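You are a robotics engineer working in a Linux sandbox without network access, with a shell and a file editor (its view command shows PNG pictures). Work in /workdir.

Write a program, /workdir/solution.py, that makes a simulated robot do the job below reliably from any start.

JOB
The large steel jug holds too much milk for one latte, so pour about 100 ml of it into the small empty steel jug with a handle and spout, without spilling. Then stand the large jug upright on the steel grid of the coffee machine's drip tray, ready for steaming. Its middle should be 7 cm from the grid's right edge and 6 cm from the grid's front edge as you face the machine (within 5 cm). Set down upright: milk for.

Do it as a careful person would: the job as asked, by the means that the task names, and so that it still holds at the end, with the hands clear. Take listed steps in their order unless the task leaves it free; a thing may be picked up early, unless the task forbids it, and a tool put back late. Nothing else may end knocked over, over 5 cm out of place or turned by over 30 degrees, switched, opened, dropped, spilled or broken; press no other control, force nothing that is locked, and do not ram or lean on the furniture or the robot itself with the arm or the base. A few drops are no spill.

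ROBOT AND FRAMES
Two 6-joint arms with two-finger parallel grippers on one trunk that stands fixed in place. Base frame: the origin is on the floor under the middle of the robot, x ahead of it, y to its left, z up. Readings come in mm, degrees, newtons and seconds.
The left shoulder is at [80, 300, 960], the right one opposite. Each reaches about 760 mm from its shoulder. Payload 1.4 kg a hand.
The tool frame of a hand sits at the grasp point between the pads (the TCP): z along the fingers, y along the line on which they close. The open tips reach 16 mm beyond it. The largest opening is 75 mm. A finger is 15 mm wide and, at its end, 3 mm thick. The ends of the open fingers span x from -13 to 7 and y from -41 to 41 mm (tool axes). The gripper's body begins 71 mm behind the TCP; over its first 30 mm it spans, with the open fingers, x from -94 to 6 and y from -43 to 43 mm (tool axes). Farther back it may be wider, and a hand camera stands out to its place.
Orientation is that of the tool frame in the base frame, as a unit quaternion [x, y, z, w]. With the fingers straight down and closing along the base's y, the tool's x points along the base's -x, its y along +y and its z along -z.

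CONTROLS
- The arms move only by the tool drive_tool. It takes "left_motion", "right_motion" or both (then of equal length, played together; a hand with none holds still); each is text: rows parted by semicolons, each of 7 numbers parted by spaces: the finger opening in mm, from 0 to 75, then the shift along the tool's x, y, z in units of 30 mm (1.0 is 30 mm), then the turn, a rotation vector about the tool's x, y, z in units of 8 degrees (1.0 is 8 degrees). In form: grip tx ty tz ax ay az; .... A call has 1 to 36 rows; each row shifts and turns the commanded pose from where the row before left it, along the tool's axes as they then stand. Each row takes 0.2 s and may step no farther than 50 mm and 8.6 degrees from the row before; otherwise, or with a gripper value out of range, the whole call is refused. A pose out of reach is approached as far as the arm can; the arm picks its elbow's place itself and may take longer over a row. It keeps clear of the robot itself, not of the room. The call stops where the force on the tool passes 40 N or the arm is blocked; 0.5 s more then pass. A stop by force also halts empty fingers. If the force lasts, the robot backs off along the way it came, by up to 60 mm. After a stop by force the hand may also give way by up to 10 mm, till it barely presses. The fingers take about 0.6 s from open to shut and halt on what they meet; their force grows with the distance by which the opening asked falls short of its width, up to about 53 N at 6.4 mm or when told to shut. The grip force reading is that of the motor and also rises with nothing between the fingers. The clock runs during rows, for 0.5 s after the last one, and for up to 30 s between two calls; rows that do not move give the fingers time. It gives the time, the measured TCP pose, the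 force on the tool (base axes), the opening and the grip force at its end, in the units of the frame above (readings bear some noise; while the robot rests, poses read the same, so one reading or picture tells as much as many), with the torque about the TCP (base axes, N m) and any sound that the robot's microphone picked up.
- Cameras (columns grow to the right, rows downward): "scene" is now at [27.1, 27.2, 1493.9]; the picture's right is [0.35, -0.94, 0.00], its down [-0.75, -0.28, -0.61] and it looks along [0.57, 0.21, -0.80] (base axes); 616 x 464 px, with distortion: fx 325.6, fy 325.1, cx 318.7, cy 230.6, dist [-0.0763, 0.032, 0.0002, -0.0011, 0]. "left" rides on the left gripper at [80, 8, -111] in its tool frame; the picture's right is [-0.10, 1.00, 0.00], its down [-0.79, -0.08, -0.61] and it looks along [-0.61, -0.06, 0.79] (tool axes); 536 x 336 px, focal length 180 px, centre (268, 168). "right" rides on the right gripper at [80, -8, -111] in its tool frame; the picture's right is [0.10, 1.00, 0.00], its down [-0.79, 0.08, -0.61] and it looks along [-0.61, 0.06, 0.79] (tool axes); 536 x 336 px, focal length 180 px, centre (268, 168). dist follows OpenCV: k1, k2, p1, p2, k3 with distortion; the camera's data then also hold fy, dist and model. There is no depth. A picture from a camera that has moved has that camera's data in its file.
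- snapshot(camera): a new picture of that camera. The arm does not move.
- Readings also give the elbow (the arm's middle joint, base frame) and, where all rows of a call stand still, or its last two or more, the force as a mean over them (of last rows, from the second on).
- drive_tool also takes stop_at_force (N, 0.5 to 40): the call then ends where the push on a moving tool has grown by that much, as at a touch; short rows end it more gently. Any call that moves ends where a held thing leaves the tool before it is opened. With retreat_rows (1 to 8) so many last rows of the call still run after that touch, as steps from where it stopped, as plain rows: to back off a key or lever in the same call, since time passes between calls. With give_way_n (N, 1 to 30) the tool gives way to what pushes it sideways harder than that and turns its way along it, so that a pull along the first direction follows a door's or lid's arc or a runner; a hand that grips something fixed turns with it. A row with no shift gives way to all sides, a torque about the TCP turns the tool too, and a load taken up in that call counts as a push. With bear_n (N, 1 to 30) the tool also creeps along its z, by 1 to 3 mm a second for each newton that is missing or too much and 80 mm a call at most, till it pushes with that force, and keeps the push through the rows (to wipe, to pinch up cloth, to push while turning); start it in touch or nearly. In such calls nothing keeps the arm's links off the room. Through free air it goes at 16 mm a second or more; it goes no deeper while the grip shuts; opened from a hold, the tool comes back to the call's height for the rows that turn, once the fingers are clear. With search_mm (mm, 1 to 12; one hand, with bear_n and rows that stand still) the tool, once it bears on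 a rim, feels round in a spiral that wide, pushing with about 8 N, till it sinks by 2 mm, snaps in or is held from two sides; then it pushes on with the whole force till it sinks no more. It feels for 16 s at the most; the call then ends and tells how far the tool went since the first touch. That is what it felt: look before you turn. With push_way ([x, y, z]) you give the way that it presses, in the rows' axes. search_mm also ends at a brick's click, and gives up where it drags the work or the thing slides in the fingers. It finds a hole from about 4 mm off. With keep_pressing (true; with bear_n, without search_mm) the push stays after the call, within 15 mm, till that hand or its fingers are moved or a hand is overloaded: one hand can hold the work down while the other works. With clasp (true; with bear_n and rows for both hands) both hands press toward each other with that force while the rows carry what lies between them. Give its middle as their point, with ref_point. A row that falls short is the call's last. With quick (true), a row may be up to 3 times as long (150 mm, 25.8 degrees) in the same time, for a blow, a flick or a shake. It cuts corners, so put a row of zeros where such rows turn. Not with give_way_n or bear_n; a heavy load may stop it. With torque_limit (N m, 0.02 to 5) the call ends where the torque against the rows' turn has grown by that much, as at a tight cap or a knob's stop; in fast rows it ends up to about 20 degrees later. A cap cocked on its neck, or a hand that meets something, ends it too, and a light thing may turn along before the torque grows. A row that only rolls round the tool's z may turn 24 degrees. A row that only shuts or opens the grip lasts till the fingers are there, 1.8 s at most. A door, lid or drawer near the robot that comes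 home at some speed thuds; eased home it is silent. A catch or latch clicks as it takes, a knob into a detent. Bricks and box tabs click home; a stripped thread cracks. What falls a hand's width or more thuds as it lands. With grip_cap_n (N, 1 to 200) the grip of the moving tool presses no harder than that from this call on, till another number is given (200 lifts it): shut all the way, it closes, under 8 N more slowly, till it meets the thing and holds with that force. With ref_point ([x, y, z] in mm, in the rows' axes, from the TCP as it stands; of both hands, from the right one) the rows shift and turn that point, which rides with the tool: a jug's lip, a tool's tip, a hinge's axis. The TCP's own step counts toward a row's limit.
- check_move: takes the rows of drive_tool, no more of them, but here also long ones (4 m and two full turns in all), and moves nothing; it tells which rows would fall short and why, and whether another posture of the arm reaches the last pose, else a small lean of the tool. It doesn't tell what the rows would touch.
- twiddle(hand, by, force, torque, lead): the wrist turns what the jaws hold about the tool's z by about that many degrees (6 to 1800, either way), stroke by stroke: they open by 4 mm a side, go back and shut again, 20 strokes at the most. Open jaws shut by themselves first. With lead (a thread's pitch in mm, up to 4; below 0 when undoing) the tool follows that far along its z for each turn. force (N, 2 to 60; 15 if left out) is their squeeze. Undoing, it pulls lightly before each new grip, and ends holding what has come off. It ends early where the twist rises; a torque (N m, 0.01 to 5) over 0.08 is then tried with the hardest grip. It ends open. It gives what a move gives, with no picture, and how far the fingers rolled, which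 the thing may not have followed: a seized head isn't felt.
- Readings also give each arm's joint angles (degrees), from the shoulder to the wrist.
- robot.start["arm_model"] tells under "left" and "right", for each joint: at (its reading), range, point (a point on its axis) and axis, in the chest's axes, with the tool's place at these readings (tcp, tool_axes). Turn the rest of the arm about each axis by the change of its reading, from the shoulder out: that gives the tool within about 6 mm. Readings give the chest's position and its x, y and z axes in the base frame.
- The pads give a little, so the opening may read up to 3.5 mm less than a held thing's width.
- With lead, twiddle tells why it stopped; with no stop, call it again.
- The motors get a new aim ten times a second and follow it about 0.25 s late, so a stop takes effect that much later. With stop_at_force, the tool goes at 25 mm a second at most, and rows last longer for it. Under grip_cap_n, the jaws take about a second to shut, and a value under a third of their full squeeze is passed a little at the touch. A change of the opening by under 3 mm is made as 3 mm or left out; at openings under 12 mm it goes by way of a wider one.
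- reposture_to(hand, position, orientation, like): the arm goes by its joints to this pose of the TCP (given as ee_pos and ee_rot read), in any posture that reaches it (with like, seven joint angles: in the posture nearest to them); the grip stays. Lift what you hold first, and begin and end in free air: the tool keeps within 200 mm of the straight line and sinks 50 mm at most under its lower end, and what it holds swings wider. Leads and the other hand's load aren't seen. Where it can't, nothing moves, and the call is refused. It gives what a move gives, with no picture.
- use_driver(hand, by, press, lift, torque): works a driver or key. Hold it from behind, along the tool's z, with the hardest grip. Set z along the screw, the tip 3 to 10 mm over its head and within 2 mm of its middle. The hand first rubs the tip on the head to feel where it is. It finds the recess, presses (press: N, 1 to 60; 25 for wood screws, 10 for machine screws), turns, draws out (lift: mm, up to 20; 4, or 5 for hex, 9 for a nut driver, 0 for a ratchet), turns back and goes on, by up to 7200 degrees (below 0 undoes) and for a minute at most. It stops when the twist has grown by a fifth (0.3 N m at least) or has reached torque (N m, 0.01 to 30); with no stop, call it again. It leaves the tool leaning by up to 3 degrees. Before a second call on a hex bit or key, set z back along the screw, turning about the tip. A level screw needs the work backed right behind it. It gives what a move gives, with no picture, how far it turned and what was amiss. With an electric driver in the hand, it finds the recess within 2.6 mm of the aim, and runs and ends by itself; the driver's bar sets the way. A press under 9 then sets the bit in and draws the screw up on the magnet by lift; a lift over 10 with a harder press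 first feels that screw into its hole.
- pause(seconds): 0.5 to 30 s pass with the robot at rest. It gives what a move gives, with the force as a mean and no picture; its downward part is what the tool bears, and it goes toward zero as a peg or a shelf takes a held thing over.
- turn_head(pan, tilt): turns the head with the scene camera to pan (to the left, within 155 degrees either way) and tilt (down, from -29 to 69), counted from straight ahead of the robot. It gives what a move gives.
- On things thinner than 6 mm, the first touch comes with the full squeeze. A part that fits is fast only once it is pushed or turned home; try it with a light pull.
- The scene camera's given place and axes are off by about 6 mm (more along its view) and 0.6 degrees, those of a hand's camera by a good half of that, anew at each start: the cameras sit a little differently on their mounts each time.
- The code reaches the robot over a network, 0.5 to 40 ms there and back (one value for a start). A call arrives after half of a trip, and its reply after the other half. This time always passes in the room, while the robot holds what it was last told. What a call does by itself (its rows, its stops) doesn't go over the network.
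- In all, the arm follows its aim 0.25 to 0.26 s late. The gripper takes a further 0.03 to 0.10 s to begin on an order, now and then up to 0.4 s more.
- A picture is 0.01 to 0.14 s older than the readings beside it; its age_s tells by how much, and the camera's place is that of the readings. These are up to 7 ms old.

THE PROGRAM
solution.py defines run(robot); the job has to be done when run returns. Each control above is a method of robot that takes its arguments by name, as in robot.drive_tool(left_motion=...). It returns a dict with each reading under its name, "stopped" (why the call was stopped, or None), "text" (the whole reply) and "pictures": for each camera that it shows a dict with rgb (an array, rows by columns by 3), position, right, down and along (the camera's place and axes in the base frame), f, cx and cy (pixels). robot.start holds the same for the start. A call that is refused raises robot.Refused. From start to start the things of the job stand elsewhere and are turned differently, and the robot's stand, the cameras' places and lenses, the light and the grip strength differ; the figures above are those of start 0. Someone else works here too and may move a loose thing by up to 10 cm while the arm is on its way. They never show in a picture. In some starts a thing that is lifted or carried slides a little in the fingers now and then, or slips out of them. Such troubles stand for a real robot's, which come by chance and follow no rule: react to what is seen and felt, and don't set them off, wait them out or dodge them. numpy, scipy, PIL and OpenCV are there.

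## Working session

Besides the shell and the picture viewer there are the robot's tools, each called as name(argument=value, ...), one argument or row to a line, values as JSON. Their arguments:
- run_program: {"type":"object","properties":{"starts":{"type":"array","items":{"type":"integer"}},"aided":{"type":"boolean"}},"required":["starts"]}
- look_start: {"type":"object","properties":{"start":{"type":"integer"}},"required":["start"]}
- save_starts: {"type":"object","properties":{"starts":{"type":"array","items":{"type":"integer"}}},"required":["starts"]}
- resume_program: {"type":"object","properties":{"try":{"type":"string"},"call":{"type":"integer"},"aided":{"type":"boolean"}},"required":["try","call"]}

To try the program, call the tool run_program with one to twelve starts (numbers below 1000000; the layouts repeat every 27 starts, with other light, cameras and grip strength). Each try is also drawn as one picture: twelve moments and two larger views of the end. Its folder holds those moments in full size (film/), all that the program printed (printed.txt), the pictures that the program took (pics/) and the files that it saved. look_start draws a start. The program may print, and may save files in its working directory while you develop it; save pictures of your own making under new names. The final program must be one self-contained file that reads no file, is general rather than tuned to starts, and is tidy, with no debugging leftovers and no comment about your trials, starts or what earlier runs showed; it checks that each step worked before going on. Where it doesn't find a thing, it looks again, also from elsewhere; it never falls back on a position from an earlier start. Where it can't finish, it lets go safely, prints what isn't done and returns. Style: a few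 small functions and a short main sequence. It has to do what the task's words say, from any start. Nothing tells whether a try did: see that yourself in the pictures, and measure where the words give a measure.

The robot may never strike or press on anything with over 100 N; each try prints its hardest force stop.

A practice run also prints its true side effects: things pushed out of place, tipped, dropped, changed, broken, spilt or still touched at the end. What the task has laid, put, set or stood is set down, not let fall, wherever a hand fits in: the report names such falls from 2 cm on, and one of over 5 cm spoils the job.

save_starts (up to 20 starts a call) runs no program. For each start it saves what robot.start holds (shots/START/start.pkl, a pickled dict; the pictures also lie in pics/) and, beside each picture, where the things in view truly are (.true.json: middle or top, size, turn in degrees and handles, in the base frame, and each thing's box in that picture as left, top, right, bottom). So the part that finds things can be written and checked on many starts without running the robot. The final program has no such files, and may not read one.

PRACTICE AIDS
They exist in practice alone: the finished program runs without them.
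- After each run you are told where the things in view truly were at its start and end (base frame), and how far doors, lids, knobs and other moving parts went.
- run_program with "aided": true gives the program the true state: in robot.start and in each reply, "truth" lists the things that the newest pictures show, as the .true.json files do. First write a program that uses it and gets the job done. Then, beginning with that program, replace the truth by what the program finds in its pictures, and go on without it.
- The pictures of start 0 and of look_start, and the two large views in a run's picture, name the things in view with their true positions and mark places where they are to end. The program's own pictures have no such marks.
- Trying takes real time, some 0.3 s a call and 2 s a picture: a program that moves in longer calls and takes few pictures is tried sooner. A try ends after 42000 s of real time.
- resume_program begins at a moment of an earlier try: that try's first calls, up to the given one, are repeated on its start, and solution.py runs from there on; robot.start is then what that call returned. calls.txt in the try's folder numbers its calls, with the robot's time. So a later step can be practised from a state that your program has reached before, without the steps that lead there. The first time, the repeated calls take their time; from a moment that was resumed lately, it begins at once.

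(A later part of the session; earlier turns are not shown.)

View /workdir/runs/008_start22/film.png

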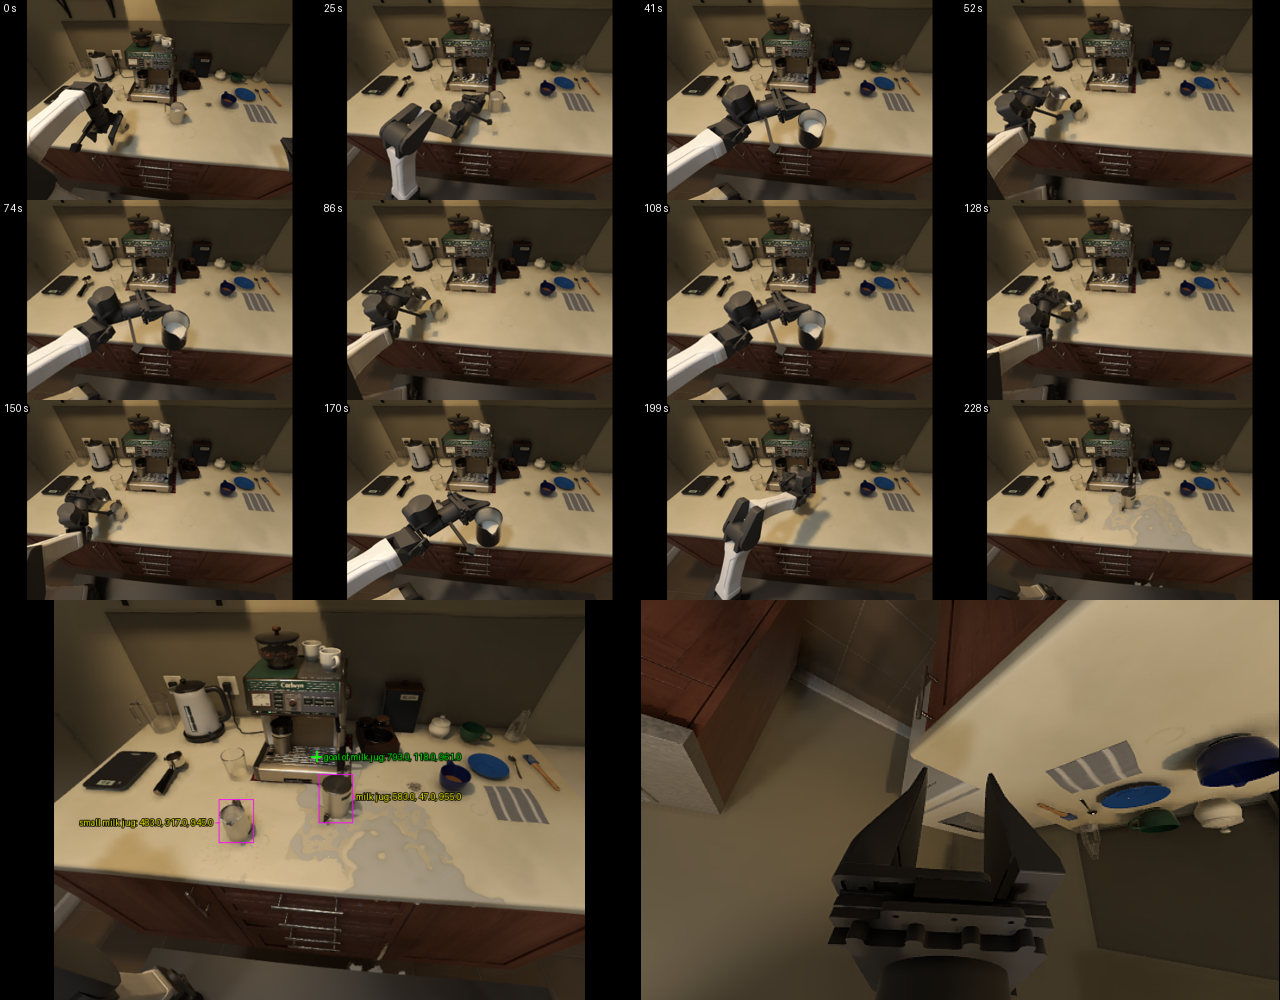

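```bash
cd /workdir/dev; wc -l k.py v.py p.py m.py j.py spy.py t.py lg.py; cat mk.sh; cat k.py
```

```text
  137 k.py
  212 v.py
  176 p.py
  112 m.py
  267 j.py
   29 spy.py
   33 t.py
   32 lg.py
  998 total
#!/bin/bash
cd /workdir/dev; cat "$@" | grep -v -E "^from (k|m|v|p|j|dbg) import" > ../solution.py
from collections import namedtuple
from itertools import combinations, product

import cv2
import numpy as np
from scipy.ndimage import gaussian_filter, map_coordinates
from scipy.spatial.transform import Rotation

# Lengths are in mm, angles in degrees, poses are 4 x 4 matrices in the base frame.
X, Y, Z = np.eye(3)
SIDE = {"left": 1, "right": -1}
JOINT_LOW = np.array([-148, -88, 25, -88, 2, -118.0])
JOINT_HIGH = np.array([173, 118, 175, 88, 178, 118.0])
JOINT_SPRING = np.array([80, 80, 80, 10, 10, 10.0])  # N m per radian
UPPER_ARM, FOREARM, FOREARM_BEND = 264.0, np.hypot(245, 60), np.degrees(np.arctan2(60, 245))
COUNTER = 900.0

PORTION, SHORTFALL = 100.0, 8.0  # ml
GOAL = np.array([60.0, 70.0])  # from the grid's front edge and from its right edge
EMPTY_WEIGHT, USUAL_FILL = 1.7, 270.0  # N, ml
POUR_LEAD = 6.0  # a running stream needs this much more tilt than brings the milk to the lip
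POUR_ROWS = 14  # rows of rest at the steepest tilt
OPEN = 42.0
HEAD_POSES = [(5, 45), (-15, 48), (22, 48), (5, 38)]
STANDING_MATCH, HELD_MATCH, CLOSE_MATCH, MILK_CONTRAST = 0.27, 0.27, 0.25, 0.02
ATTEMPTS = 8


# ---------------------------------------------------------------- geometry

def shift(x=0.0, y=0.0, z=0.0):
    offset = np.stack(np.broadcast_arrays(x, y, z), -1)
    pose = np.tile(np.eye(4), offset.shape[:-1] + (1, 1))
    pose[..., :3, 3] = offset
    return pose


def spin(vector):
    """The pose that turns by a rotation vector, or a stack of them."""
    vector = np.radians(np.asarray(vector, float))
    pose = np.tile(np.eye(4), vector.shape[:-1] + (1, 1))
    pose[..., :3, :3] = Rotation.from_rotvec(vector.reshape(-1, 3)).as_matrix().reshape(vector.shape + (3,))
    return pose


def turn(axis, angle):
    return spin(np.multiply.outer(angle, axis))


def apply(pose, points):
    return np.asarray(points) @ pose[..., :3, :3].swapaxes(-1, -2) + pose[..., None, :3, 3]


def inverse(pose):
    return np.linalg.inv(pose)


def unshifted(pose):
    return shift(*-pose[:3, 3]) @ pose


def azimuth_of(vector):
    return np.degrees(np.arctan2(vector[1], vector[0]))


def tool_axes(azimuth, pitch=0.0, roll=0.0):
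    """Fingers pointing toward the azimuth, pitched down from level; roll 0 has the camera beneath."""
    return turn(Z, azimuth) @ turn(Y, 90.0 + pitch) @ turn(Z, roll)


def step(start, end):
    """Shift and rotation vector from one pose to another, in the axes of the first."""
    change = inverse(start) @ end
    return change[:3, 3], np.degrees(Rotation.from_matrix(change[:3, :3]).as_rotvec())


def line(start, end, mm=20.0, degrees=5.0):
    """Poses along the straight way, without the first."""
    offset, angle = step(start, end)
    count = int(max(np.linalg.norm(offset) / mm, np.linalg.norm(angle) / degrees)) + 1
    share = np.arange(1, count + 1)[:, None] / count
    return start @ shift(*(share * offset).T) @ spin(share * angle)


# ---------------------------------------------------------------- arm model

def joints(hand, pose):
    """Joint angles for tool poses; a pose beyond reach gets a stretched elbow."""
    side = SIDE[hand]
    wrist = pose[..., :3, 3] - 166.4 * pose[..., :3, 2] - 44.0 * pose[..., :3, 0] - [60, 300 * side, 960]
    azimuth = np.degrees(np.arctan2(wrist[..., 1], wrist[..., 0]))
    axes = turn(Z, -azimuth) @ pose
    yaw = np.degrees(np.arcsin(np.clip(axes[..., 1, 2], -1, 1)))
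    pitch = np.arctan2(-axes[..., 2, 2], axes[..., 0, 2])
    sin, cos = np.sin(pitch), np.cos(pitch)
    roll = np.degrees(np.arctan2(sin * axes[..., 0, 1] + cos * axes[..., 2, 1],
                                 -sin * axes[..., 0, 0] - cos * axes[..., 2, 0]))
    out, up = np.hypot(wrist[..., 0], wrist[..., 1]) - 20 - 74 * cos, wrist[..., 2] + 74 * sin
    span = np.hypot(out, up)
    inner = np.clip((span ** 2 + UPPER_ARM ** 2 - FOREARM ** 2) / (2 * span * UPPER_ARM), -1, 1)
    outer = np.clip((span ** 2 - UPPER_ARM ** 2 - FOREARM ** 2) / (2 * UPPER_ARM * FOREARM), -1, 1)
    shoulder = np.degrees(np.arctan2(out, up) - np.arccos(inner))
    elbow = np.degrees(np.arccos(outer)) + FOREARM_BEND
    return np.stack([-side * azimuth, shoulder, elbow, np.degrees(pitch) + 90 - shoulder - elbow,
                     90 + side * yaw, -side * roll], -1)


def chain(hand, angles):
    """Tool pose, and each joint's place and axis, for joint angles."""
    side = SIDE[hand]
    links = [((60, 300 * side, 960), -side * Z, 0), ((20, 0, 0), Y, 0), ((0, 0, UPPER_ARM), Y, 90),
             ((245, 0, 60), Y, 0), ((74, 0, 0), side * Z, 90), ((0, 0, 0), -side * X, 0)]
    pose, places, axes = np.eye(4), [], []
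    for index, (offset, axis, zero) in enumerate(links):
        pose = pose @ shift(*offset) @ turn(axis, angles[..., index] - zero)
        places.append(pose[..., :3, 3])
        axes.append(pose[..., :3, :3] @ axis)
    return pose @ turn(Y, 90.0) @ shift(44, 0, 166.4), np.stack(places, -2), np.stack(axes, -2)


def joint_path(hand, poses):
    """Tool poses through some others by the shortest way of the joints, without the first."""
    angles = joints(hand, np.array(poses))
    legs = [np.linspace(a, b, int(np.abs(b - a).max() / 3.5) + 2)[1:] for a, b in zip(angles, angles[1:])]
    return chain(hand, np.vstack(legs))[0]


def sag(hand, angles, weight, centre):
    """How far the soft joints give under a weight (N) whose centre is given in the tool frame."""
    tool, places, axes = chain(hand, angles)
    torque = (np.cross(apply(tool, [centre]) - places, -Z) * axes).sum(-1) / 1000
    return np.degrees(np.asarray(weight)[..., None] * torque / JOINT_SPRING)


def slack(angles):
    """Degrees left to the nearest joint limit."""
    return np.minimum(angles - JOINT_LOW, JOINT_HIGH - angles).min(-1)
```

```bash
cd /workdir/dev; cat v.py
```

```text
from k import *


# ---------------------------------------------------------------- shapes

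# A jug's frame has its origin under its axis and x toward the handle; the small jug is the large one scaled.
SMALL = np.diag([0.82, 0.82, 0.82, 1.0])
LIP = np.array([-55.7, 0.0, 109.0])
# The machine's frame has its origin on the grid's front right corner, x to the back and y to the left.
GRID_HEIGHT = COUNTER + 61
MACHINE_EDGES = [
    [(-30, 0, -4), (-30, 268, -4)], [(-32, -22, -59), (-32, 290, -59)], [(118, 0, 0), (118, 160, 0)],
    [(118, 0, 0), (-28, 0, 0), (-32, 0, -55)], [(100, 268, 0), (-28, 268, 0), (-32, 268, -55)],
    [(-32, 84, -57), (-32, 84, -41), (-32, 184, -41), (-32, 184, -57)],
    [(9, 0, 186), (9, 268, 186)], [(9, 0, 294), (9, 268, 294)],
    [(9, 202, 214), (9, 260, 214), (9, 260, 252), (9, 202, 252), (9, 202, 214)]]


def ring(radius, azimuth, height):
    azimuth = np.radians(azimuth)
    return np.stack(np.broadcast_arrays(radius * np.cos(azimuth), radius * np.sin(azimuth), height), -1)


def wall_radius(height):
    return np.interp(height, [6, 50, 95], [44.0, 41.3, 39.3])


def rim(around):
    spout = np.exp(-((180 - np.abs(around)) / 17.4) ** 3)
    return ring(41.2 + 14.5 * spout, around, 105.2 + 4.1 * spout)


def body_curves(eye):
    """The sides and the foot of a jug as they show from a point in its frame."""
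    facing, height = np.degrees(np.arctan2(eye[1], eye[0])), np.linspace(6, 95, 14)
    radius = wall_radius(height)
    half = np.degrees(np.arccos(np.clip((radius - 0.053 * (eye[2] - height)) / np.hypot(*eye[:2]), -1, 1)))
    return [ring(radius, facing + half, height), ring(radius, facing - half, height),
            ring(43.3, facing + np.linspace(-0.9, 0.9, 20) * half[0], 1.5)]


def handle_curves():
    bend = np.linspace(0, np.pi / 2, 4)
    profile = np.r_[np.linspace([42, 0, 97], [64.5, 0, 96.4], 6),
                    np.c_[67.6 + 8.5 * np.sin(bend), 0 * bend, 87.9 + 8.5 * np.cos(bend)],
                    np.linspace([76.1, 0, 84], [72.4, 0, 27], 10)]
    return [profile + 8.9 * Y, profile - 8.9 * Y, np.linspace([72.4, -6, 27], [72.4, 6, 27], 4)]


def strokes(curves):
    """The points of some curves and their tangents."""
    return np.vstack(curves), np.vstack([np.gradient(curve, axis=0) for curve in curves])


def bare_jug_outline(eye, more=()):
    """The visible edges of a jug without its handle, which the fingers cover when it is held."""
    points, tangents = strokes([rim(np.r_[-180:-140:3.0, -140:140:7.0, 140:181:3.0]), *body_curves(eye), *more])
    toward = (eye - points) / np.linalg.norm(eye - points, axis=1)[:, None]
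    x, y, z = (points[:, None] + toward[:, None] * np.arange(6, 130, 4)[:, None]).T
    behind = ((np.hypot(x, y) < 42.5 - 0.06 * z) & (z > 0) & (z < 103)).any(0)
    under_spout = (points[:, 0] < -30) & (points[:, 2] > 45) & (points[:, 2] < 100)
    return points[~behind & ~under_spout], tangents[~behind & ~under_spout]


def jug_outline(eye):
    return bare_jug_outline(eye, handle_curves())


def machine_outline(eye):
    return strokes([np.linspace(a, b, int(np.linalg.norm(np.subtract(a, b)) / 10) + 3)[1:-1]
                    for edge in MACHINE_EDGES for a, b in zip(edge, edge[1:])])


# ---------------------------------------------------------------- seeing

class View:
    """A picture with its camera, and how strongly edges of twelve directions run through each pixel."""

    def __init__(self, picture):
        self.picture, self.eye = picture, np.array(picture["position"], float)
        self.grey = np.log(picture["rgb"].astype(np.float32).mean(2) + 12)
        gx, gy, gxx, gxy, gyy = (gaussian_filter(self.grey, 1.0, order=order)
                                 for order in [(0, 1), (1, 0), (0, 2), (1, 1), (2, 0)])
        angle = np.arange(12, dtype=np.float32)[:, None, None] * np.float32(np.pi / 12)
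        c, s = np.cos(angle), np.sin(angle)
        strength = np.hypot(c * gx + s * gy, c * c * gxx + 2 * c * s * gxy + s * s * gyy)
        strength /= strength + 0.04
        self.edges = {0: strength - 0.7 * np.roll(strength, 6, 0)}
        for blur in (1, 2, 4):
            self.edges[blur] = np.array([cv2.GaussianBlur(layer, (0, 0), blur) for layer in self.edges[0]])

    def pixels(self, points):
        camera = self.picture
        seen = (points - self.eye) @ np.array([camera["right"], camera["down"], camera["along"]]).T
        depth = np.maximum(seen[..., 2], 1.0)
        x, y = seen[..., 0] / depth, seen[..., 1] / depth
        k1, k2, p1, p2, k3 = camera.get("dist", np.zeros(5))
        r2 = np.minimum(x * x + y * y, 2.0)
        gain = 1 + r2 * (k1 + r2 * (k2 + r2 * k3))
        x, y = x * gain + 2 * p1 * x * y + p2 * (r2 + 2 * x * x), y * gain + p1 * (r2 + 2 * y * y) + 2 * p2 * x * y
        return camera["cx"] - 0.5 + camera["f"] * x, camera["cy"] - 0.5 + camera.get("fy", camera["f"]) * y

    def brightness(self, points):
        return map_coordinates(self.grey, self.pixels(points)[::-1], order=1, mode="nearest")

    def match(self, poses, outline, blur):
        """How well an outline lies on the picture's edges at each pose."""
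        points, tangents = outline
        u, v = self.pixels(apply(poses, points))
        u2, v2 = self.pixels(apply(poses, points + 0.1 * tangents))
        layer = np.round(np.arctan2(u2 - u, v - v2) * 12 / np.pi) % 12
        return map_coordinates(self.edges[blur], [layer, v, u], order=1, cval=0.1).mean(-1)

    def eye_in(self, pose):
        return apply(inverse(pose), [self.eye])[0]

    def fit(self, shape, guess, spread, blurs=(4, 4, 2, 2, 2, 2, 1, 1, 1, 1, 0, 0, 0, 0, 0)):
        """The best pose of a shape and its match; spread is how far the guess may be off, in shifts and turns."""
        random = np.random.default_rng(0)

        def moved(change):
            change = change * spread
            return shift(*change[..., :3].T) @ guess @ shift(z=70) @ spin(change[..., 3:]) @ shift(z=-70)

        mean, covariance = np.zeros(6), np.eye(6)
        for index, blur in enumerate(blurs):
            outline = shape(self.eye_in(moved(mean)))
            changes = random.multivariate_normal(mean, covariance, 1500 if index < 2 else 400)
            scores = self.match(moved(changes), outline, blur) - 0.002 * np.square(changes).sum(1)
            best = changes[np.argsort(-scores)[:30]]
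            mean, covariance = best.mean(0), 1.4 * np.cov(best.T) + 1e-4 * np.eye(6)
        return moved(mean), self.match(moved(mean), outline, 0)


def grid(*axes):
    return [values.ravel() for values in np.meshgrid(*axes)]


def jug_candidates(view, scale, xs, ys):
    """Places on the counter where a jug of this scale fits the picture, each with its match."""
    x, y = grid(xs, ys)
    facing = np.degrees(np.arctan2(view.eye[1] - y, view.eye[0] - x))
    round_part = strokes([ring(41.2, np.arange(0, 360, 9), 105.2), *body_curves(np.array([500, 0, 600]))])
    scores = view.match(shift(x, y, COUNTER) @ turn(Z, facing) @ scale, round_part, 1)
    found = []
    for _ in range(4):
        peak = scores.argmax()
        scores[np.hypot(x - x[peak], y - y[peak]) < 40] = -1
        near = shift(*grid(x[peak] + np.arange(-12, 13, 4), y[peak] + np.arange(-6, 7, 3), COUNTER))
        trials = []
        for yaw in np.arange(0, 360, 8.0):
            poses = near @ turn(Z, yaw) @ scale
            matches = view.match(poses, jug_outline(view.eye_in(poses[0])), 0)
            trials.append((matches.max(), poses[matches.argmax()]))
        guess = max(trials, key=lambda trial: trial[0])[1]
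        found.append(view.fit(jug_outline, guess, [5, 5, 0, 0, 0, 6], (1, 1, 0, 0, 0)))
    return found


def find_jugs(view, machine, scales):
    """The pose and match of each jug; no two may be the same thing, and a jug's steel mirrors the counter."""
    xs, ys = np.arange(350, machine[0, 3] - 45, 5), np.arange(-500, 500, 5)
    counter = np.median(view.brightness(np.stack(grid(xs[::5], ys[::5], COUNTER), -1)))

    def rated(pose, match):
        wall = np.mean(view.brightness(apply(pose, np.vstack(body_curves(view.eye_in(pose))[:2]) * [0.8, 0.8, 0.7])))
        return pose, match - 0.2 * max(counter - wall - 0.35, 0)

    choices = product(*([rated(*found) for found in jug_candidates(view, scale, xs, ys)] for scale in scales))
    apart = [choice for choice in choices
             if all(np.linalg.norm(a[0][:2, 3] - b[0][:2, 3]) > 70 for a, b in combinations(choice, 2))]
    return max(apart, key=lambda choice: sum(match for _, match in choice))


def find_machine(view):
    poses = shift(*grid(np.arange(640, 820, 8), np.arange(-500, 400, 6), GRID_HEIGHT))
    guess = poses[view.match(poses, machine_outline(None), 2).argmax()]
    return view.fit(machine_outline, guess, [10, 10, 0, 0, 0, 1.5], (2, 2, 1, 1, 1, 0, 0))


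# ---------------------------------------------------------------- the milk

def inside_of_jug():
    """The middles of the 2 mm cubes that fill the large jug."""
    x, y, z = grid(np.arange(-57, 45, 2.0), np.arange(-45, 46, 2.0), np.arange(3, 110, 2.0))
    spout = np.hypot(*rim(np.degrees(np.arctan2(y, x)))[:, :2].T) - 40
    inside = np.hypot(x, y) < wall_radius(z) - 1 + spout * np.clip((z - 60) / 49, 0, 1) ** 2
    return np.c_[x, y, z][inside]


CUBES, CUBE_ML = inside_of_jug(), 0.008


def tilt_for(volume):
    """The tilt at which so much milk just reaches the lip."""
    tilts = np.arange(85, 15, -1.0)
    below = [((CUBES - LIP) @ [np.sin(angle), 0, np.cos(angle)] < 0).sum() for angle in np.radians(tilts)]
    return np.interp(volume, CUBE_ML * np.array(below), tilts)


def milk_volume(view, jug):
    """The milk in a nearly upright jug, from the line where it meets the far wall, and that line's contrast."""
    eye, levels = view.eye_in(jug), np.arange(10, 88, 0.25)[:, None]
    around = np.degrees(np.arctan2(-eye[1], -eye[0])) + np.linspace(-50, 50, 41)
    edge = ring(wall_radius(levels) - 1, around, levels)
    edge[..., 2] -= edge[..., :2] @ jug[2, :2]
    at_rim = edge + (eye - edge) * (105 - edge[..., 2:]) / (eye[2] - edge[..., 2:])
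    visible = np.hypot(at_rim[..., 0], at_rim[..., 1]) < 36
    rise = view.brightness(apply(jug, edge - 1.5 * Z)) - view.brightness(apply(jug, edge + 1.5 * Z))
    contrast = gaussian_filter((rise.clip(-0.3, 0.3) * visible).sum(1) / np.maximum(visible.sum(1), 20), 2)
    level = levels[contrast.argmax(), 0]
    return CUBE_ML * ((level - CUBES[:, 2]) / 2 + 0.5).clip(0, 1).sum(), contrast.max()
```

```bash
cd /workdir/dev; cat p.py
```

```text
from v import *


# ---------------------------------------------------------------- planning

Grasp = namedtuple("Grasp", "hand tool by_handle")  # tool: its pose in the jug's frame
Room = namedtuple("Room", "eye machine small")

# Obstacles are upright prisms with rounded corners: x, y and z ranges, and the radius.
MACHINE_SOLIDS = [(-32, 300, -25, 293, -61, -12, 0), (120, 300, -25, 293, 0, 450, 0), (-5, 300, -25, 293, 182, 450, 0),
                  (66, 66, 75, 75, 158, 190, 40), (26, 26, 7, 7, 70, 190, 8), (76, 76, 204, 204, 0, 190, 34),
                  (-30, 300, 293, 900, -61, 60, 0), (-30, 300, -600, -60, -61, 40, 0)]
SMALL_SOLIDS = [(0, 0, 0, 0, 0, 88, 36), (30, 60, -4, 4, 20, 81, 5), (-40, -30, 0, 0, 65, 90, 7)]
BASE_SOLIDS = [(320, 2000, -2000, 2000, 0, COUNTER - 15, 0), (-100, 30, -130, 130, 0, 1600, 50)]
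# The hand and the held jug are sets of balls: x, y, z and the radius.
HAND_BALLS = np.array([(x, side * y, z, r) for side in (1, -1) for x, y, z, r in
                       [(0, 20, 4, 12), (-12, 26, -24, 22), (-36, 28, -60, 36), (-44, 20, -95, 42)]]
                      + [(-44, 0, -135, 38), (87, 0, -120, 18), (50, 0, -130, 14), (10, 0, -140, 14)])
JUG_BALLS = np.array([(*point, 8) for height in (10, 40, 70, 98)
                      for point in ring(wall_radius(height) - 6, np.arange(0, 360, 45), height)]
                     + [(-49, 0, 103, 7), (-41, 0, 86, 7), (70, 0, 32, 9), (72, 0, 62, 9)])
# A level hand pinches the flat top of the handle from the side, so that rolling the wrist pours.
# Where the handle can't be reached, a pinch on the rim serves to stand the jug elsewhere first.
GRASPS = ([Grasp(hand, shift(51 / np.cos(np.radians(slant)), 0, 94)
                 @ tool_axes(side * (slant - 90), 0, -side * 90.0) @ shift(z=-2), True)
           for hand in SIDE for side in (1, -1) for slant in (2, 13, 24)]
          + [Grasp(hand, turn(Z, azimuth) @ shift(39, 0, 99) @ tool_axes(side * 90.0, 38), False)
             for hand in SIDE for side in (1, -1) for azimuth in (-125.0, -95.0, -65.0, 65.0, 95.0, 125.0)])
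SKIM, CLEAR = 18.0, 120.0  # lifts for moving the jug on the counter, and over the small jug
AZIMUTHS = np.arange(0, 360, 12.0)


def distance(frame, solids, points):
    """From each point to the nearest of some prisms."""
    back = inverse(frame)
    local = points @ back[:3, :3].T + back[:3, 3]
    x, y, z = local[..., 0], local[..., 1], local[..., 2]
    return np.min([np.hypot(np.maximum(np.hypot(x - x.clip(x0, x1), y - y.clip(y0, y1)) - radius, 0),
                            z - z.clip(z0, z1)) for x0, x1, y0, y1, z0, z1, radius in solids], 0)


def clearance(room, centres, radii):
    gaps = np.minimum(distance(room.machine, MACHINE_SOLIDS, centres), distance(np.eye(4), BASE_SOLIDS, centres))
    return (np.minimum(gaps, distance(room.small, SMALL_SOLIDS, centres)) - radii).min(-1)


def arm_balls(hand, angles):
    tool, places, _ = chain(hand, angles)
    elbow, wrist = places[..., 2:3, :], places[..., 3:4, :]
    forearm = elbow + np.linspace(0, 1, 5)[:, None] * (wrist - elbow)
    return (np.concatenate([apply(tool, HAND_BALLS[:, :3]), forearm, places[..., 4:5, :]], -2),
            np.r_[HAND_BALLS[:, 3], 55, 45, 40, 40, 45, 48])


def risk(room, hand, tools, jugs=None):
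    """Grows as tool poses near a joint's limit or an obstacle; infinite where they can't be taken."""
    angles = joints(hand, tools)
    usable = slack(angles) > 7
    gap = clearance(room, *arm_balls(hand, angles[usable]))
    if jugs is not None:
        gap = np.minimum(gap, clearance(room, apply(jugs[usable], JUG_BALLS[:, :3]), JUG_BALLS[:, 3]))
    risks = np.full(usable.shape, np.inf)
    risks[usable] = np.where(gap > 6, (12 / slack(angles[usable])) ** 2 + (12 / np.maximum(gap, 6)) ** 2, np.inf)
    return risks


def carry_risk(room, grasp, jugs):
    return risk(room, grasp.hand, jugs @ grasp.tool, jugs)


def approach(tool):
    """The tool's poses on the way to a grasp: looking from above, before the jug and on it."""
    return np.stack([shift(z=85) @ tool @ shift(25, 0, -55), tool @ shift(z=-45), tool], -3)


def pick_risk(room, grasp, jugs):
    reaching = risk(room, grasp.hand, approach(jugs @ grasp.tool)).max(-1)
    return np.maximum(reaching, carry_risk(room, grasp, shift(z=SKIM) @ jugs)) + 4 * (not grasp.by_handle)


def skim_risk(room, grasp, jug, stations):
    """The risk of moving the jug low over the counter to each station."""
    start, ends = (joints(grasp.hand, shift(z=SKIM) @ pose @ grasp.tool) for pose in (jug, stations))
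    tools = chain(grasp.hand, np.linspace(start, ends, 9))[0]
    return carry_risk(room, grasp, tools @ inverse(grasp.tool)).max(0)


def pour_poses(small, azimuth, tilt, margin=14.0):
    """The jug tilted with its lip over the small one's mouth, as low as keeps the two apart."""
    tilted = shift(*small[:3, 3]) @ turn(Z, azimuth) @ shift(3, 0, 108) @ turn(Y, -np.asarray(tilt)) @ shift(*-LIP)
    raised = shift(z=np.arange(0, 130, 2.0)) @ tilted[..., None, :, :]
    gaps = (distance(small, SMALL_SOLIDS, apply(raised, JUG_BALLS[:, :3])) - JUG_BALLS[:, 3]).min(-1)
    return shift(z=2.0 * (gaps < margin).sum(-1)) @ tilted


def in_sight(room, grasp, jugs, targets):
    """Whether the head camera sees the targets past the arm that holds the jug."""
    centres, radii = arm_balls(grasp.hand, joints(grasp.hand, jugs @ grasp.tool))
    ray = (targets - room.eye)[..., None, :]
    along = (((centres - room.eye) * ray).sum(-1) / np.square(ray).sum(-1)).clip(0, 1)
    return (np.linalg.norm(room.eye + along[..., None] * ray - centres, axis=-1) > radii + 12).all(-1)


def best(risks, options):
    return risks.min(), options[risks.argmin()]


def plan_pour(room, grasp):
    """The risk and the handle's azimuth of the best way to pour."""
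    jugs = pour_poses(room.small, AZIMUTHS[:, None], [0, 30, 45, 60, 72.0])
    seen = (in_sight(room, grasp, jugs[:, 2], apply(jugs[:, 2], [105 * Z])[:, 0])
            & in_sight(room, grasp, jugs[:, 0], room.small[:3, 3] + 88 * Z))
    toward = room.eye[:2] - room.small[:2, 3]
    facing_away = jugs[:, 0, :2, 0] @ toward / np.linalg.norm(toward)
    height = apply(jugs[:, 2], [LIP])[:, 0, 2] - COUNTER - 108
    return best(carry_risk(room, grasp, jugs).max(-1) + np.where(seen, 0, np.inf) + 0.5 * (facing_away + 0.4) ** 2 + height / 60, AZIMUTHS)


def plan_gauge(room, grasp):
    """The risk and the jug's pose of the best way to show its inside to the head camera."""
    ahead, sideways, azimuth = grid([225, 250], SIDE[grasp.hand] * np.array([0, 50]), AZIMUTHS)
    jugs = shift(room.eye[0] + ahead, room.eye[1] + sideways, room.eye[2] - 105 - 1.35 * np.hypot(ahead, sideways)) @ turn(Z, azimuth)
    seen = in_sight(room, grasp, jugs, jugs[:, :3, 3] + 105 * Z) & in_sight(room, grasp, jugs, jugs[:, :3, 3] + 10 * Z)
    return best(carry_risk(room, grasp, jugs) + np.where(seen, 0, np.inf) + np.hypot(ahead, sideways) / 200 - 1, jugs)


def way_in(jug):
    """The jug's poses from before the machine to just over its place on the grid."""
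    return shift(np.array([-150, -120, -90, -60, -30, 0]), 0, np.array([50, 50, 40, 16, 14, 12])) @ jug[..., None, :, :]


def plan_place(room, grasp):
    """The risk and the jug's pose of the best way to stand it on the grid."""
    left, azimuth = grid([72, 78, 84], AZIMUTHS)
    jugs = room.machine @ shift(54, left) @ turn(Z, azimuth)
    way_out = risk(room, grasp.hand, jugs @ grasp.tool @ shift(z=-60))
    return best(np.maximum(carry_risk(room, grasp, way_in(jugs)).max(-1), way_out) + (left - 72) / 60, jugs)


def plan_stations(room, jug, goal_risks):
    """Poses to stand the jug at, and for each grasp the risk of leaving it there and going on to the goal."""
    x, y, azimuth = grid([420, 480], jug[1, 3] + np.arange(-240, 241, 60), AZIMUTHS)
    stations = shift(x, y, COUNTER) @ turn(Z, azimuth)
    risks = np.array([pick_risk(room, grasp, stations) for grasp in GRASPS]) + np.abs(y - jug[1, 3]) / 800
    totals = np.array(goal_risks)
    for _ in range(3):
        onward = risks + (risks + totals[:, None]).min(0) + 2
        totals = np.minimum(goal_risks, onward.min(1))
    return stations, onward


def plan_grasp(room, jug, goal_risks):
    """The grasp to take next, and where to stand the jug with it if that grasp doesn't serve the goal."""
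    stations, onward = plan_stations(room, jug, goal_risks)
    options = []
    for grasp, goal_risk, station_risks in zip(GRASPS, goal_risks, onward):
        taking = pick_risk(room, grasp, jug)
        if taking < np.inf:
            moving, station = best(station_risks + skim_risk(room, grasp, jug, stations), stations)
            options += [(taking + goal_risk, grasp, None), (taking + moving, grasp, station)]
    return min(options, key=lambda option: option[0], default=(np.inf, None, None))


def route(room, hand, start, end, held):
    """Tool poses from start to end: directly, or with the arm drawn in on the way if that is clearer."""
    middle = joints(hand, np.array([start, end])).mean(0)
    drawn_in = chain(hand, np.r_[middle[0], 0, 125, middle[1:4].sum() - 125, middle[4:]])[0]

    def crowding(tools):
        gap = clearance(room, *arm_balls(hand, joints(hand, tools)))
        if held is not None:
            gap = np.minimum(gap, clearance(room, apply(tools @ inverse(held), JUG_BALLS[:, :3]), JUG_BALLS[:, 3]))
        return np.square(np.maximum(25 - gap, 0)).sum()

    direct, around = joint_path(hand, [start, end]), joint_path(hand, [start, drawn_in, end])
    return around if room and crowding(around) + 100 < crowding(direct) else direct
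```

```bash
cd /workdir/dev; cat m.py j.py
```

```text
from p import *


# ---------------------------------------------------------------- moving

class Setback(Exception):
    """A step did not work; the robot has to draw back and look again."""


class Arm:
    """Drives one arm to wanted poses, aiming off by what its soft joints give."""

    def __init__(self, robot, hand):
        self.robot, self.hand, self.reply = robot, hand, robot.start
        self.aim = self.want = self.at
        self.trim = np.zeros(6)
        self.opening, self.weight, self.centre = OPEN, 0.0, np.zeros(3)
        self.way_out = []  # the poses that lead back into free air

    @property
    def at(self):
        pose = shift(*self.reply[self.hand + "_ee_pos"])
        pose[:3, :3] = Rotation.from_quat(self.reply[self.hand + "_ee_rot"]).as_matrix()
        return pose

    @property
    def holding(self):
        return self.opening == 0 and 1.0 < self.reply[self.hand + "_opening"] < 12

    def follow(self, poses, weight=None, rest=2):
        """Goes through the poses, a row each, while the borne weight changes to the one given."""
        weights = np.linspace(self.weight, self.weight if weight is None else weight, len(poses) + 1)[1:]
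        angles = joints(self.hand, np.array(poses))
        angles = angles - sag(self.hand, angles, weights, self.centre) + self.trim
        aims = [self.aim]
        for aim in chain(self.hand, np.clip(angles, JOINT_LOW + 1, JOINT_HIGH - 1))[0]:
            aims += list(line(aims[-1], aim, 45, 8.2))
        aims += [aims[-1]] * rest
        self.want, self.weight = poses[-1], weights[-1]
        for first in range(1, len(aims), 36):
            self.send(aims[first:first + 36])

    def send(self, aims):
        rows = []
        for aim in aims:
            offset, angle = step(self.aim, aim)
            rows.append(" ".join(f"{value:.5f}" for value in [self.opening, *offset / 30, *angle / 8]))
            self.aim = aim
        self.reply = self.robot.drive_tool(**{self.hand + "_motion": ";".join(rows)})
        trouble = self.reply["stopped"] or next((key for key in self.reply if "out of reach" in key), None)
        if trouble or self.weight and not self.holding:
            self.want, self.trim, self.weight = self.at, np.zeros(6), self.weight * self.holding
            angles = joints(self.hand, self.want)
            self.aim = chain(self.hand, angles - sag(self.hand, angles, self.weight, self.centre))[0]
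            raise Setback(f"the {self.hand} arm stopped: {trouble or 'the jug left its fingers'}")

    def go(self, pose, mm=15.0, degrees=4.0, **options):
        self.follow(line(self.want, pose, mm, degrees), **options)

    def settle(self, mm=2.5):
        """Trims the aim until the readings agree with the wanted pose."""
        for _ in range(4):
            offset, angle = step(self.at, self.want)
            if np.linalg.norm(offset) < mm and np.linalg.norm(angle) < mm / 2:
                return
            error = joints(self.hand, self.want) - joints(self.hand, self.at)
            self.trim = np.clip(self.trim + 0.8 * error, -3, 3)
            self.follow([self.want], rest=1)

    def grip(self, opening):
        self.opening = opening
        self.follow([self.want], rest=4)

    def release(self):
        self.weight = 0.0
        self.grip(OPEN)
        back = self.at @ shift(z=-55)
        self.way_out = [back, shift(z=50) @ back @ shift(z=-30)]
        self.want, self.trim = self.at, joints(self.hand, self.aim) - joints(self.hand, self.at)

    def leave(self):
        while self.way_out:
            self.go(self.way_out.pop(0), rest=0)
        self.trim = np.zeros(6)


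class Hold:
    """The jug in a hand: turns wanted poses of the jug into poses of the tool, as pictures correct them."""

    def __init__(self, arm, grasp, jug):
        self.arm, self.grasp, self.tool, self.offset = arm, grasp, grasp.tool.copy(), np.zeros(3)
        self.believe(jug)
        self.offset[2] = (jug @ self.tool)[2, 3] - arm.at[2, 3]
        arm.centre = apply(inverse(self.tool), [(3, 0, 40)])[0]

    @property
    def jug(self):
        return shift(*self.offset) @ self.arm.at @ inverse(self.tool)

    def tools(self, jugs):
        return shift(*-self.offset) @ jugs @ self.tool

    def believe(self, jug):
        """Takes over a seen pose, but not its height, which one camera can't tell."""
        self.tool[:3, :3] = (inverse(jug) @ self.arm.at)[:3, :3]
        self.offset[:2] = (jug @ self.tool)[:2, 3] - self.arm.at[:2, 3]

    def find(self, view, spread):
        jug, match = view.fit(bare_jug_outline, self.jug, spread)
        if match < HELD_MATCH:
            raise Setback("the jug isn't seen in the hand")
        return jug
from m import *


# ---------------------------------------------------------------- the job

class Job:
    """The robot's arms and what it has found out so far."""

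    def __init__(self, robot):
        self.robot, self.arms = robot, {hand: Arm(robot, hand) for hand in SIDE}
        self.room = self.jug = self.hold = self.first_volume = self.volume = self.target = None

    @property
    def poured(self):
        return 0.0 if self.volume is None else self.first_volume - self.volume

    def view(self, camera="scene"):
        return View(self.robot.snapshot(camera=camera)["pictures"][camera])


def weight_of(volume):
    return EMPTY_WEIGHT + 0.0101 * (volume or USUAL_FILL)


def travel(job, arm, tool):
    arm.leave()
    arm.follow(route(job.room, arm.hand, arm.want, tool, job.hold.tool if arm.holding else None))


def clear_view(job):
    """Swings both arms out to the sides; a jug that is still held stays upright."""
    if job.hold and not job.hold.arm.holding:
        job.hold = None
    for arm in job.arms.values():
        if arm.opening == 0 and not (job.hold and job.hold.arm is arm):
            arm.release()
        tool = shift(225, 535 * SIDE[arm.hand], 1130) @ tool_axes(55 * SIDE[arm.hand], 55)
        if arm.holding:
            heading = azimuth_of(job.hold.tool[:, 2])
            tool = shift(260, 600 * SIDE[arm.hand], 1150) @ turn(Z, 55 * SIDE[arm.hand] - heading) @ unshifted(job.hold.tool)
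        if not np.allclose(arm.want, tool, atol=0.1):
            travel(job, arm, tool)


def survey(job):
    """Finds the machine and the jugs that stand on the counter, turning the head until it sees them."""
    clear_view(job)
    for pan, tilt in HEAD_POSES:
        job.robot.turn_head(pan=pan, tilt=tilt)
        job.robot.pause(seconds=0.5)
        view = job.view()
        machine, machine_match = find_machine(view)
        jugs = find_jugs(view, machine, [SMALL] if job.hold else [SMALL, np.eye(4)])
        if min(machine_match, *(match for _, match in jugs)) > STANDING_MATCH:
            job.room = Room(view.eye, machine, jugs[0][0] @ inverse(SMALL))
            job.jug = None if job.hold else jugs[1][0]
            return
    raise Setback("the two jugs and the coffee machine aren't all in sight")


def pick_up(job, grasp):
    """Homes in on the jug with the hand's camera, pinches it and lifts it just off the counter."""
    arm, seen = job.arms[grasp.hand], job.jug
    look = approach(seen @ grasp.tool)[0]
    travel(job, arm, look)
    for stage, spread, limit in [(1, [16, 16, 8, 3, 3, 5], 50), (2, [3, 3, 3, 2, 2, 2], 12)]:
        arm.settle()
        found, match = job.view(arm.hand).fit(jug_outline, seen, spread)
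        if match < CLOSE_MATCH or np.linalg.norm(step(seen @ grasp.tool, found @ grasp.tool)[0]) > limit:
            raise Setback("the jug isn't where it stood")
        seen = found
        poses = approach(seen @ grasp.tool)
        arm.way_out = [poses[1], look] if stage == 2 else [look]
        arm.go(poses[stage], mm=15 if stage == 1 else 7)
    arm.settle()
    arm.grip(0)
    if not arm.holding:
        raise Setback("the fingers missed the jug")
    job.hold = Hold(arm, grasp, job.jug)
    arm.way_out = [shift(z=CLEAR if grasp.by_handle else 50) @ arm.at]
    arm.go(shift(z=SKIM) @ arm.at, mm=2, weight=weight_of(job.volume))
    arm.settle(5)


def set_down(job, place):
    """Lowers the jug from just above a place until that bears it, and lets go."""
    hold, arm = job.hold, job.hold.arm
    arm.settle(4)
    arm.go(hold.tools(shift(z=3) @ place), mm=3)
    arm.follow(line(arm.want, hold.tools(shift(z=-1) @ place), mm=0.4), weight=0.0)
    if hold.jug[2, 3] < place[2, 3] - 28:
        arm.go(hold.tools(shift(z=SKIM) @ place), mm=2, weight=weight_of(job.volume))
        raise Setback("nothing bears the jug there")
    job.hold = None
    arm.release()


def stand_aside(job, goal_risks):
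    """Stands the carried jug on the counter where another grasp can take it on."""
    hold = job.hold
    stations, onward = plan_stations(job.room, job.room.small, goal_risks)
    lowering = carry_risk(job.room, hold.grasp, shift(z=CLEAR if hold.grasp.by_handle else 50) @ stations)
    risk_left, station = best(onward[grasp_index(hold.grasp)] + lowering, stations)
    if risk_left == np.inf:
        raise Setback("there is no free place for the jug")
    above = hold.tools(shift(z=CLEAR if hold.grasp.by_handle else 50) @ station)
    travel(job, hold.arm, above)
    hold.arm.way_out = [above]
    hold.arm.go(hold.tools(shift(z=SKIM) @ station))
    set_down(job, station)


def grasp_index(grasp):
    return next(index for index, other in enumerate(GRASPS) if other is grasp)


def take_hold(job, goal_risk):
    """Gets the jug into a grasp that serves a goal, turning it on the counter first where need be."""
    for _ in range(6):
        goal_risks = [goal_risk(job.room, grasp) if grasp.by_handle else np.inf for grasp in GRASPS]
        if job.hold and goal_risks[grasp_index(job.hold.grasp)] < np.inf:
            return
        if job.hold:
            stand_aside(job, goal_risks)
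        else:
            risk_ahead, grasp, station = plan_grasp(job.room, job.jug, goal_risks)
            if risk_ahead == np.inf:
                raise Setback("no hand can get at the jug")
            pick_up(job, grasp)
            if station is None:
                return
            arm = job.hold.arm
            arm.way_out = []
            arm.follow(joint_path(arm.hand, [arm.want, job.hold.tools(shift(z=SKIM) @ station)]))
            arm.way_out = [shift(z=50) @ arm.want]
            set_down(job, station)
        survey(job)
    raise Setback("the jug didn't come into the right grasp")


def pour_risk(room, grasp):
    return plan_pour(room, grasp)[0] + plan_gauge(room, grasp)[0] + min(place_risk(room, grasp), 6)


def place_risk(room, grasp):
    return plan_place(room, grasp)[0]


def gauge(job):
    """Shows the jug to the head camera and reads how much milk it holds; gives the jug's pose."""
    hold = job.hold
    travel(job, hold.arm, hold.tools(plan_gauge(job.room, hold.grasp)[1]))
    hold.arm.settle(5)
    job.robot.pause(seconds=1.0)
    view = job.view()
    jug = hold.find(view, [14, 14, 8, 2.5, 2.5, 5])
    volume, contrast = milk_volume(view, jug)
    if contrast < MILK_CONTRAST:
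        raise Setback("the milk's level can't be made out")
    job.volume, job.first_volume = volume, job.first_volume or volume
    hold.arm.weight = weight_of(volume)
    return jug


def aim_at_small(job):
    """Checks that the small jug still stands where it did, and corrects the held jug's place by the same picture."""
    job.hold.arm.settle(4)
    view = job.view()
    small, match = view.fit(jug_outline, job.room.small @ SMALL, [5, 5, 0, 0, 0, 4], (2, 1, 1, 1, 0, 0, 0))
    if match < STANDING_MATCH - 0.05 or np.linalg.norm(small[:2, 3] - job.room.small[:2, 3]) > 10:
        raise Setback("the small jug isn't where it stood")
    job.hold.believe(job.hold.find(view, [10, 10, 1.5, 1.5, 0, 4]))


def tip(job, ready, steepest, volume_after):
    """Tilts the jug over the small one, first to just short of pouring, and back; gives the tilt reached."""
    hold, arm = job.hold, job.hold.arm
    azimuth = plan_pour(job.room, hold.grasp)[1]

    def tools(first, last, per_row, margin):
        tilts = np.linspace(first, last, int(abs(last - first) / per_row) + 2)
        return hold.tools(pour_poses(job.room.small, azimuth, tilts, margin))

    travel(job, arm, tools(0, 0, 1, 32)[0])
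    aim_at_small(job)
    arm.way_out = [arm.want]
    arm.follow(tools(0, ready, 2.5, 28))
    aim_at_small(job)
    arm.go(tools(ready, ready, 1, 14)[0], mm=5)
    arm.settle(4)
    arm.follow(tools(ready, steepest, 0.8, 14), weight=weight_of(volume_after), rest=POUR_ROWS)
    reached = np.degrees(np.arccos(hold.jug[2, 2]))
    arm.follow(np.vstack([tools(steepest, ready, 3, 14), tools(ready, 0, 3.5, 28)]))
    arm.way_out = []
    return reached


def pour(job):
    """Pours in rounds and reads the level after each; the first falls short on purpose and shows how the jug pours."""
    job.hold.believe(gauge(job))
    lead, share = POUR_LEAD, 0.7
    for _ in range(5):
        if job.poured > PORTION - SHORTFALL:
            return
        volume_after = job.volume - share * (PORTION - job.poured)
        ready = tilt_for(job.volume) + min(lead - POUR_LEAD, 0) - 5
        reached = tip(job, ready, tilt_for(volume_after) + lead, volume_after)
        gauge(job)
        lead, share = reached - tilt_for(job.volume), 1.0
        print(f"poured {job.poured:.0f} ml so far")
    if job.poured < PORTION - SHORTFALL:
        raise Setback("the milk doesn't run")


def stand_on_grid(job):
    hold, arm = job.hold, job.hold.arm
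    job.target = plan_place(job.room, hold.grasp)[1]
    way = way_in(job.target)
    travel(job, arm, hold.tools(shift(z=25) @ way[0]))
    for before in (shift(z=25) @ way[0], way[1]):
        arm.go(hold.tools(before))
        arm.settle(4)
        hold.believe(hold.find(job.view(), [10, 10, 1.5, 1.5, 1.5, 4]))
    arm.go(hold.tools(way[1]))
    arm.way_out = list(hold.tools(way[[3, 1]]))
    arm.follow(np.vstack([line(a, b, mm=8) for a, b in zip(hold.tools(way[1:]), hold.tools(way[2:]))]))
    set_down(job, job.target)
    arm.way_out.append(shift(-70, 0, 20) @ arm.way_out[-1])


def stands_on_grid(job):
    clear_view(job)
    jug, match = job.view().fit(jug_outline, job.target, [10, 10, 0, 0, 0, 6])
    off = apply(inverse(job.room.machine), [jug[:3, 3]])[0, :2] - GOAL
    return match > STANDING_MATCH - 0.05 and np.linalg.norm(off) < 45


def give_up(job):
    try:
        clear_view(job)
        if job.hold:
            stand_aside(job, np.zeros(len(GRASPS)))
            clear_view(job)
    except Setback as problem:
        print("Can't clear the hands:", problem)
    if job.poured < PORTION - SHORTFALL:
        print(f"Not done: only about {job.poured:.0f} of {PORTION:.0f} ml are poured.")
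    print("Not done: the large jug isn't seen standing on the grid.")


def run(robot):
    job = Job(robot)
    for _ in range(ATTEMPTS):
        try:
            survey(job)
            if job.poured < PORTION - SHORTFALL:
                take_hold(job, pour_risk)
                pour(job)
            take_hold(job, place_risk)
            stand_on_grid(job)
            if stands_on_grid(job):
                print(f"Done: about {job.poured:.0f} ml are poured, and the large jug stands on the grid.")
                return
            break
        except Setback as problem:
            print("Looking again:", problem)
    give_up(job)
```

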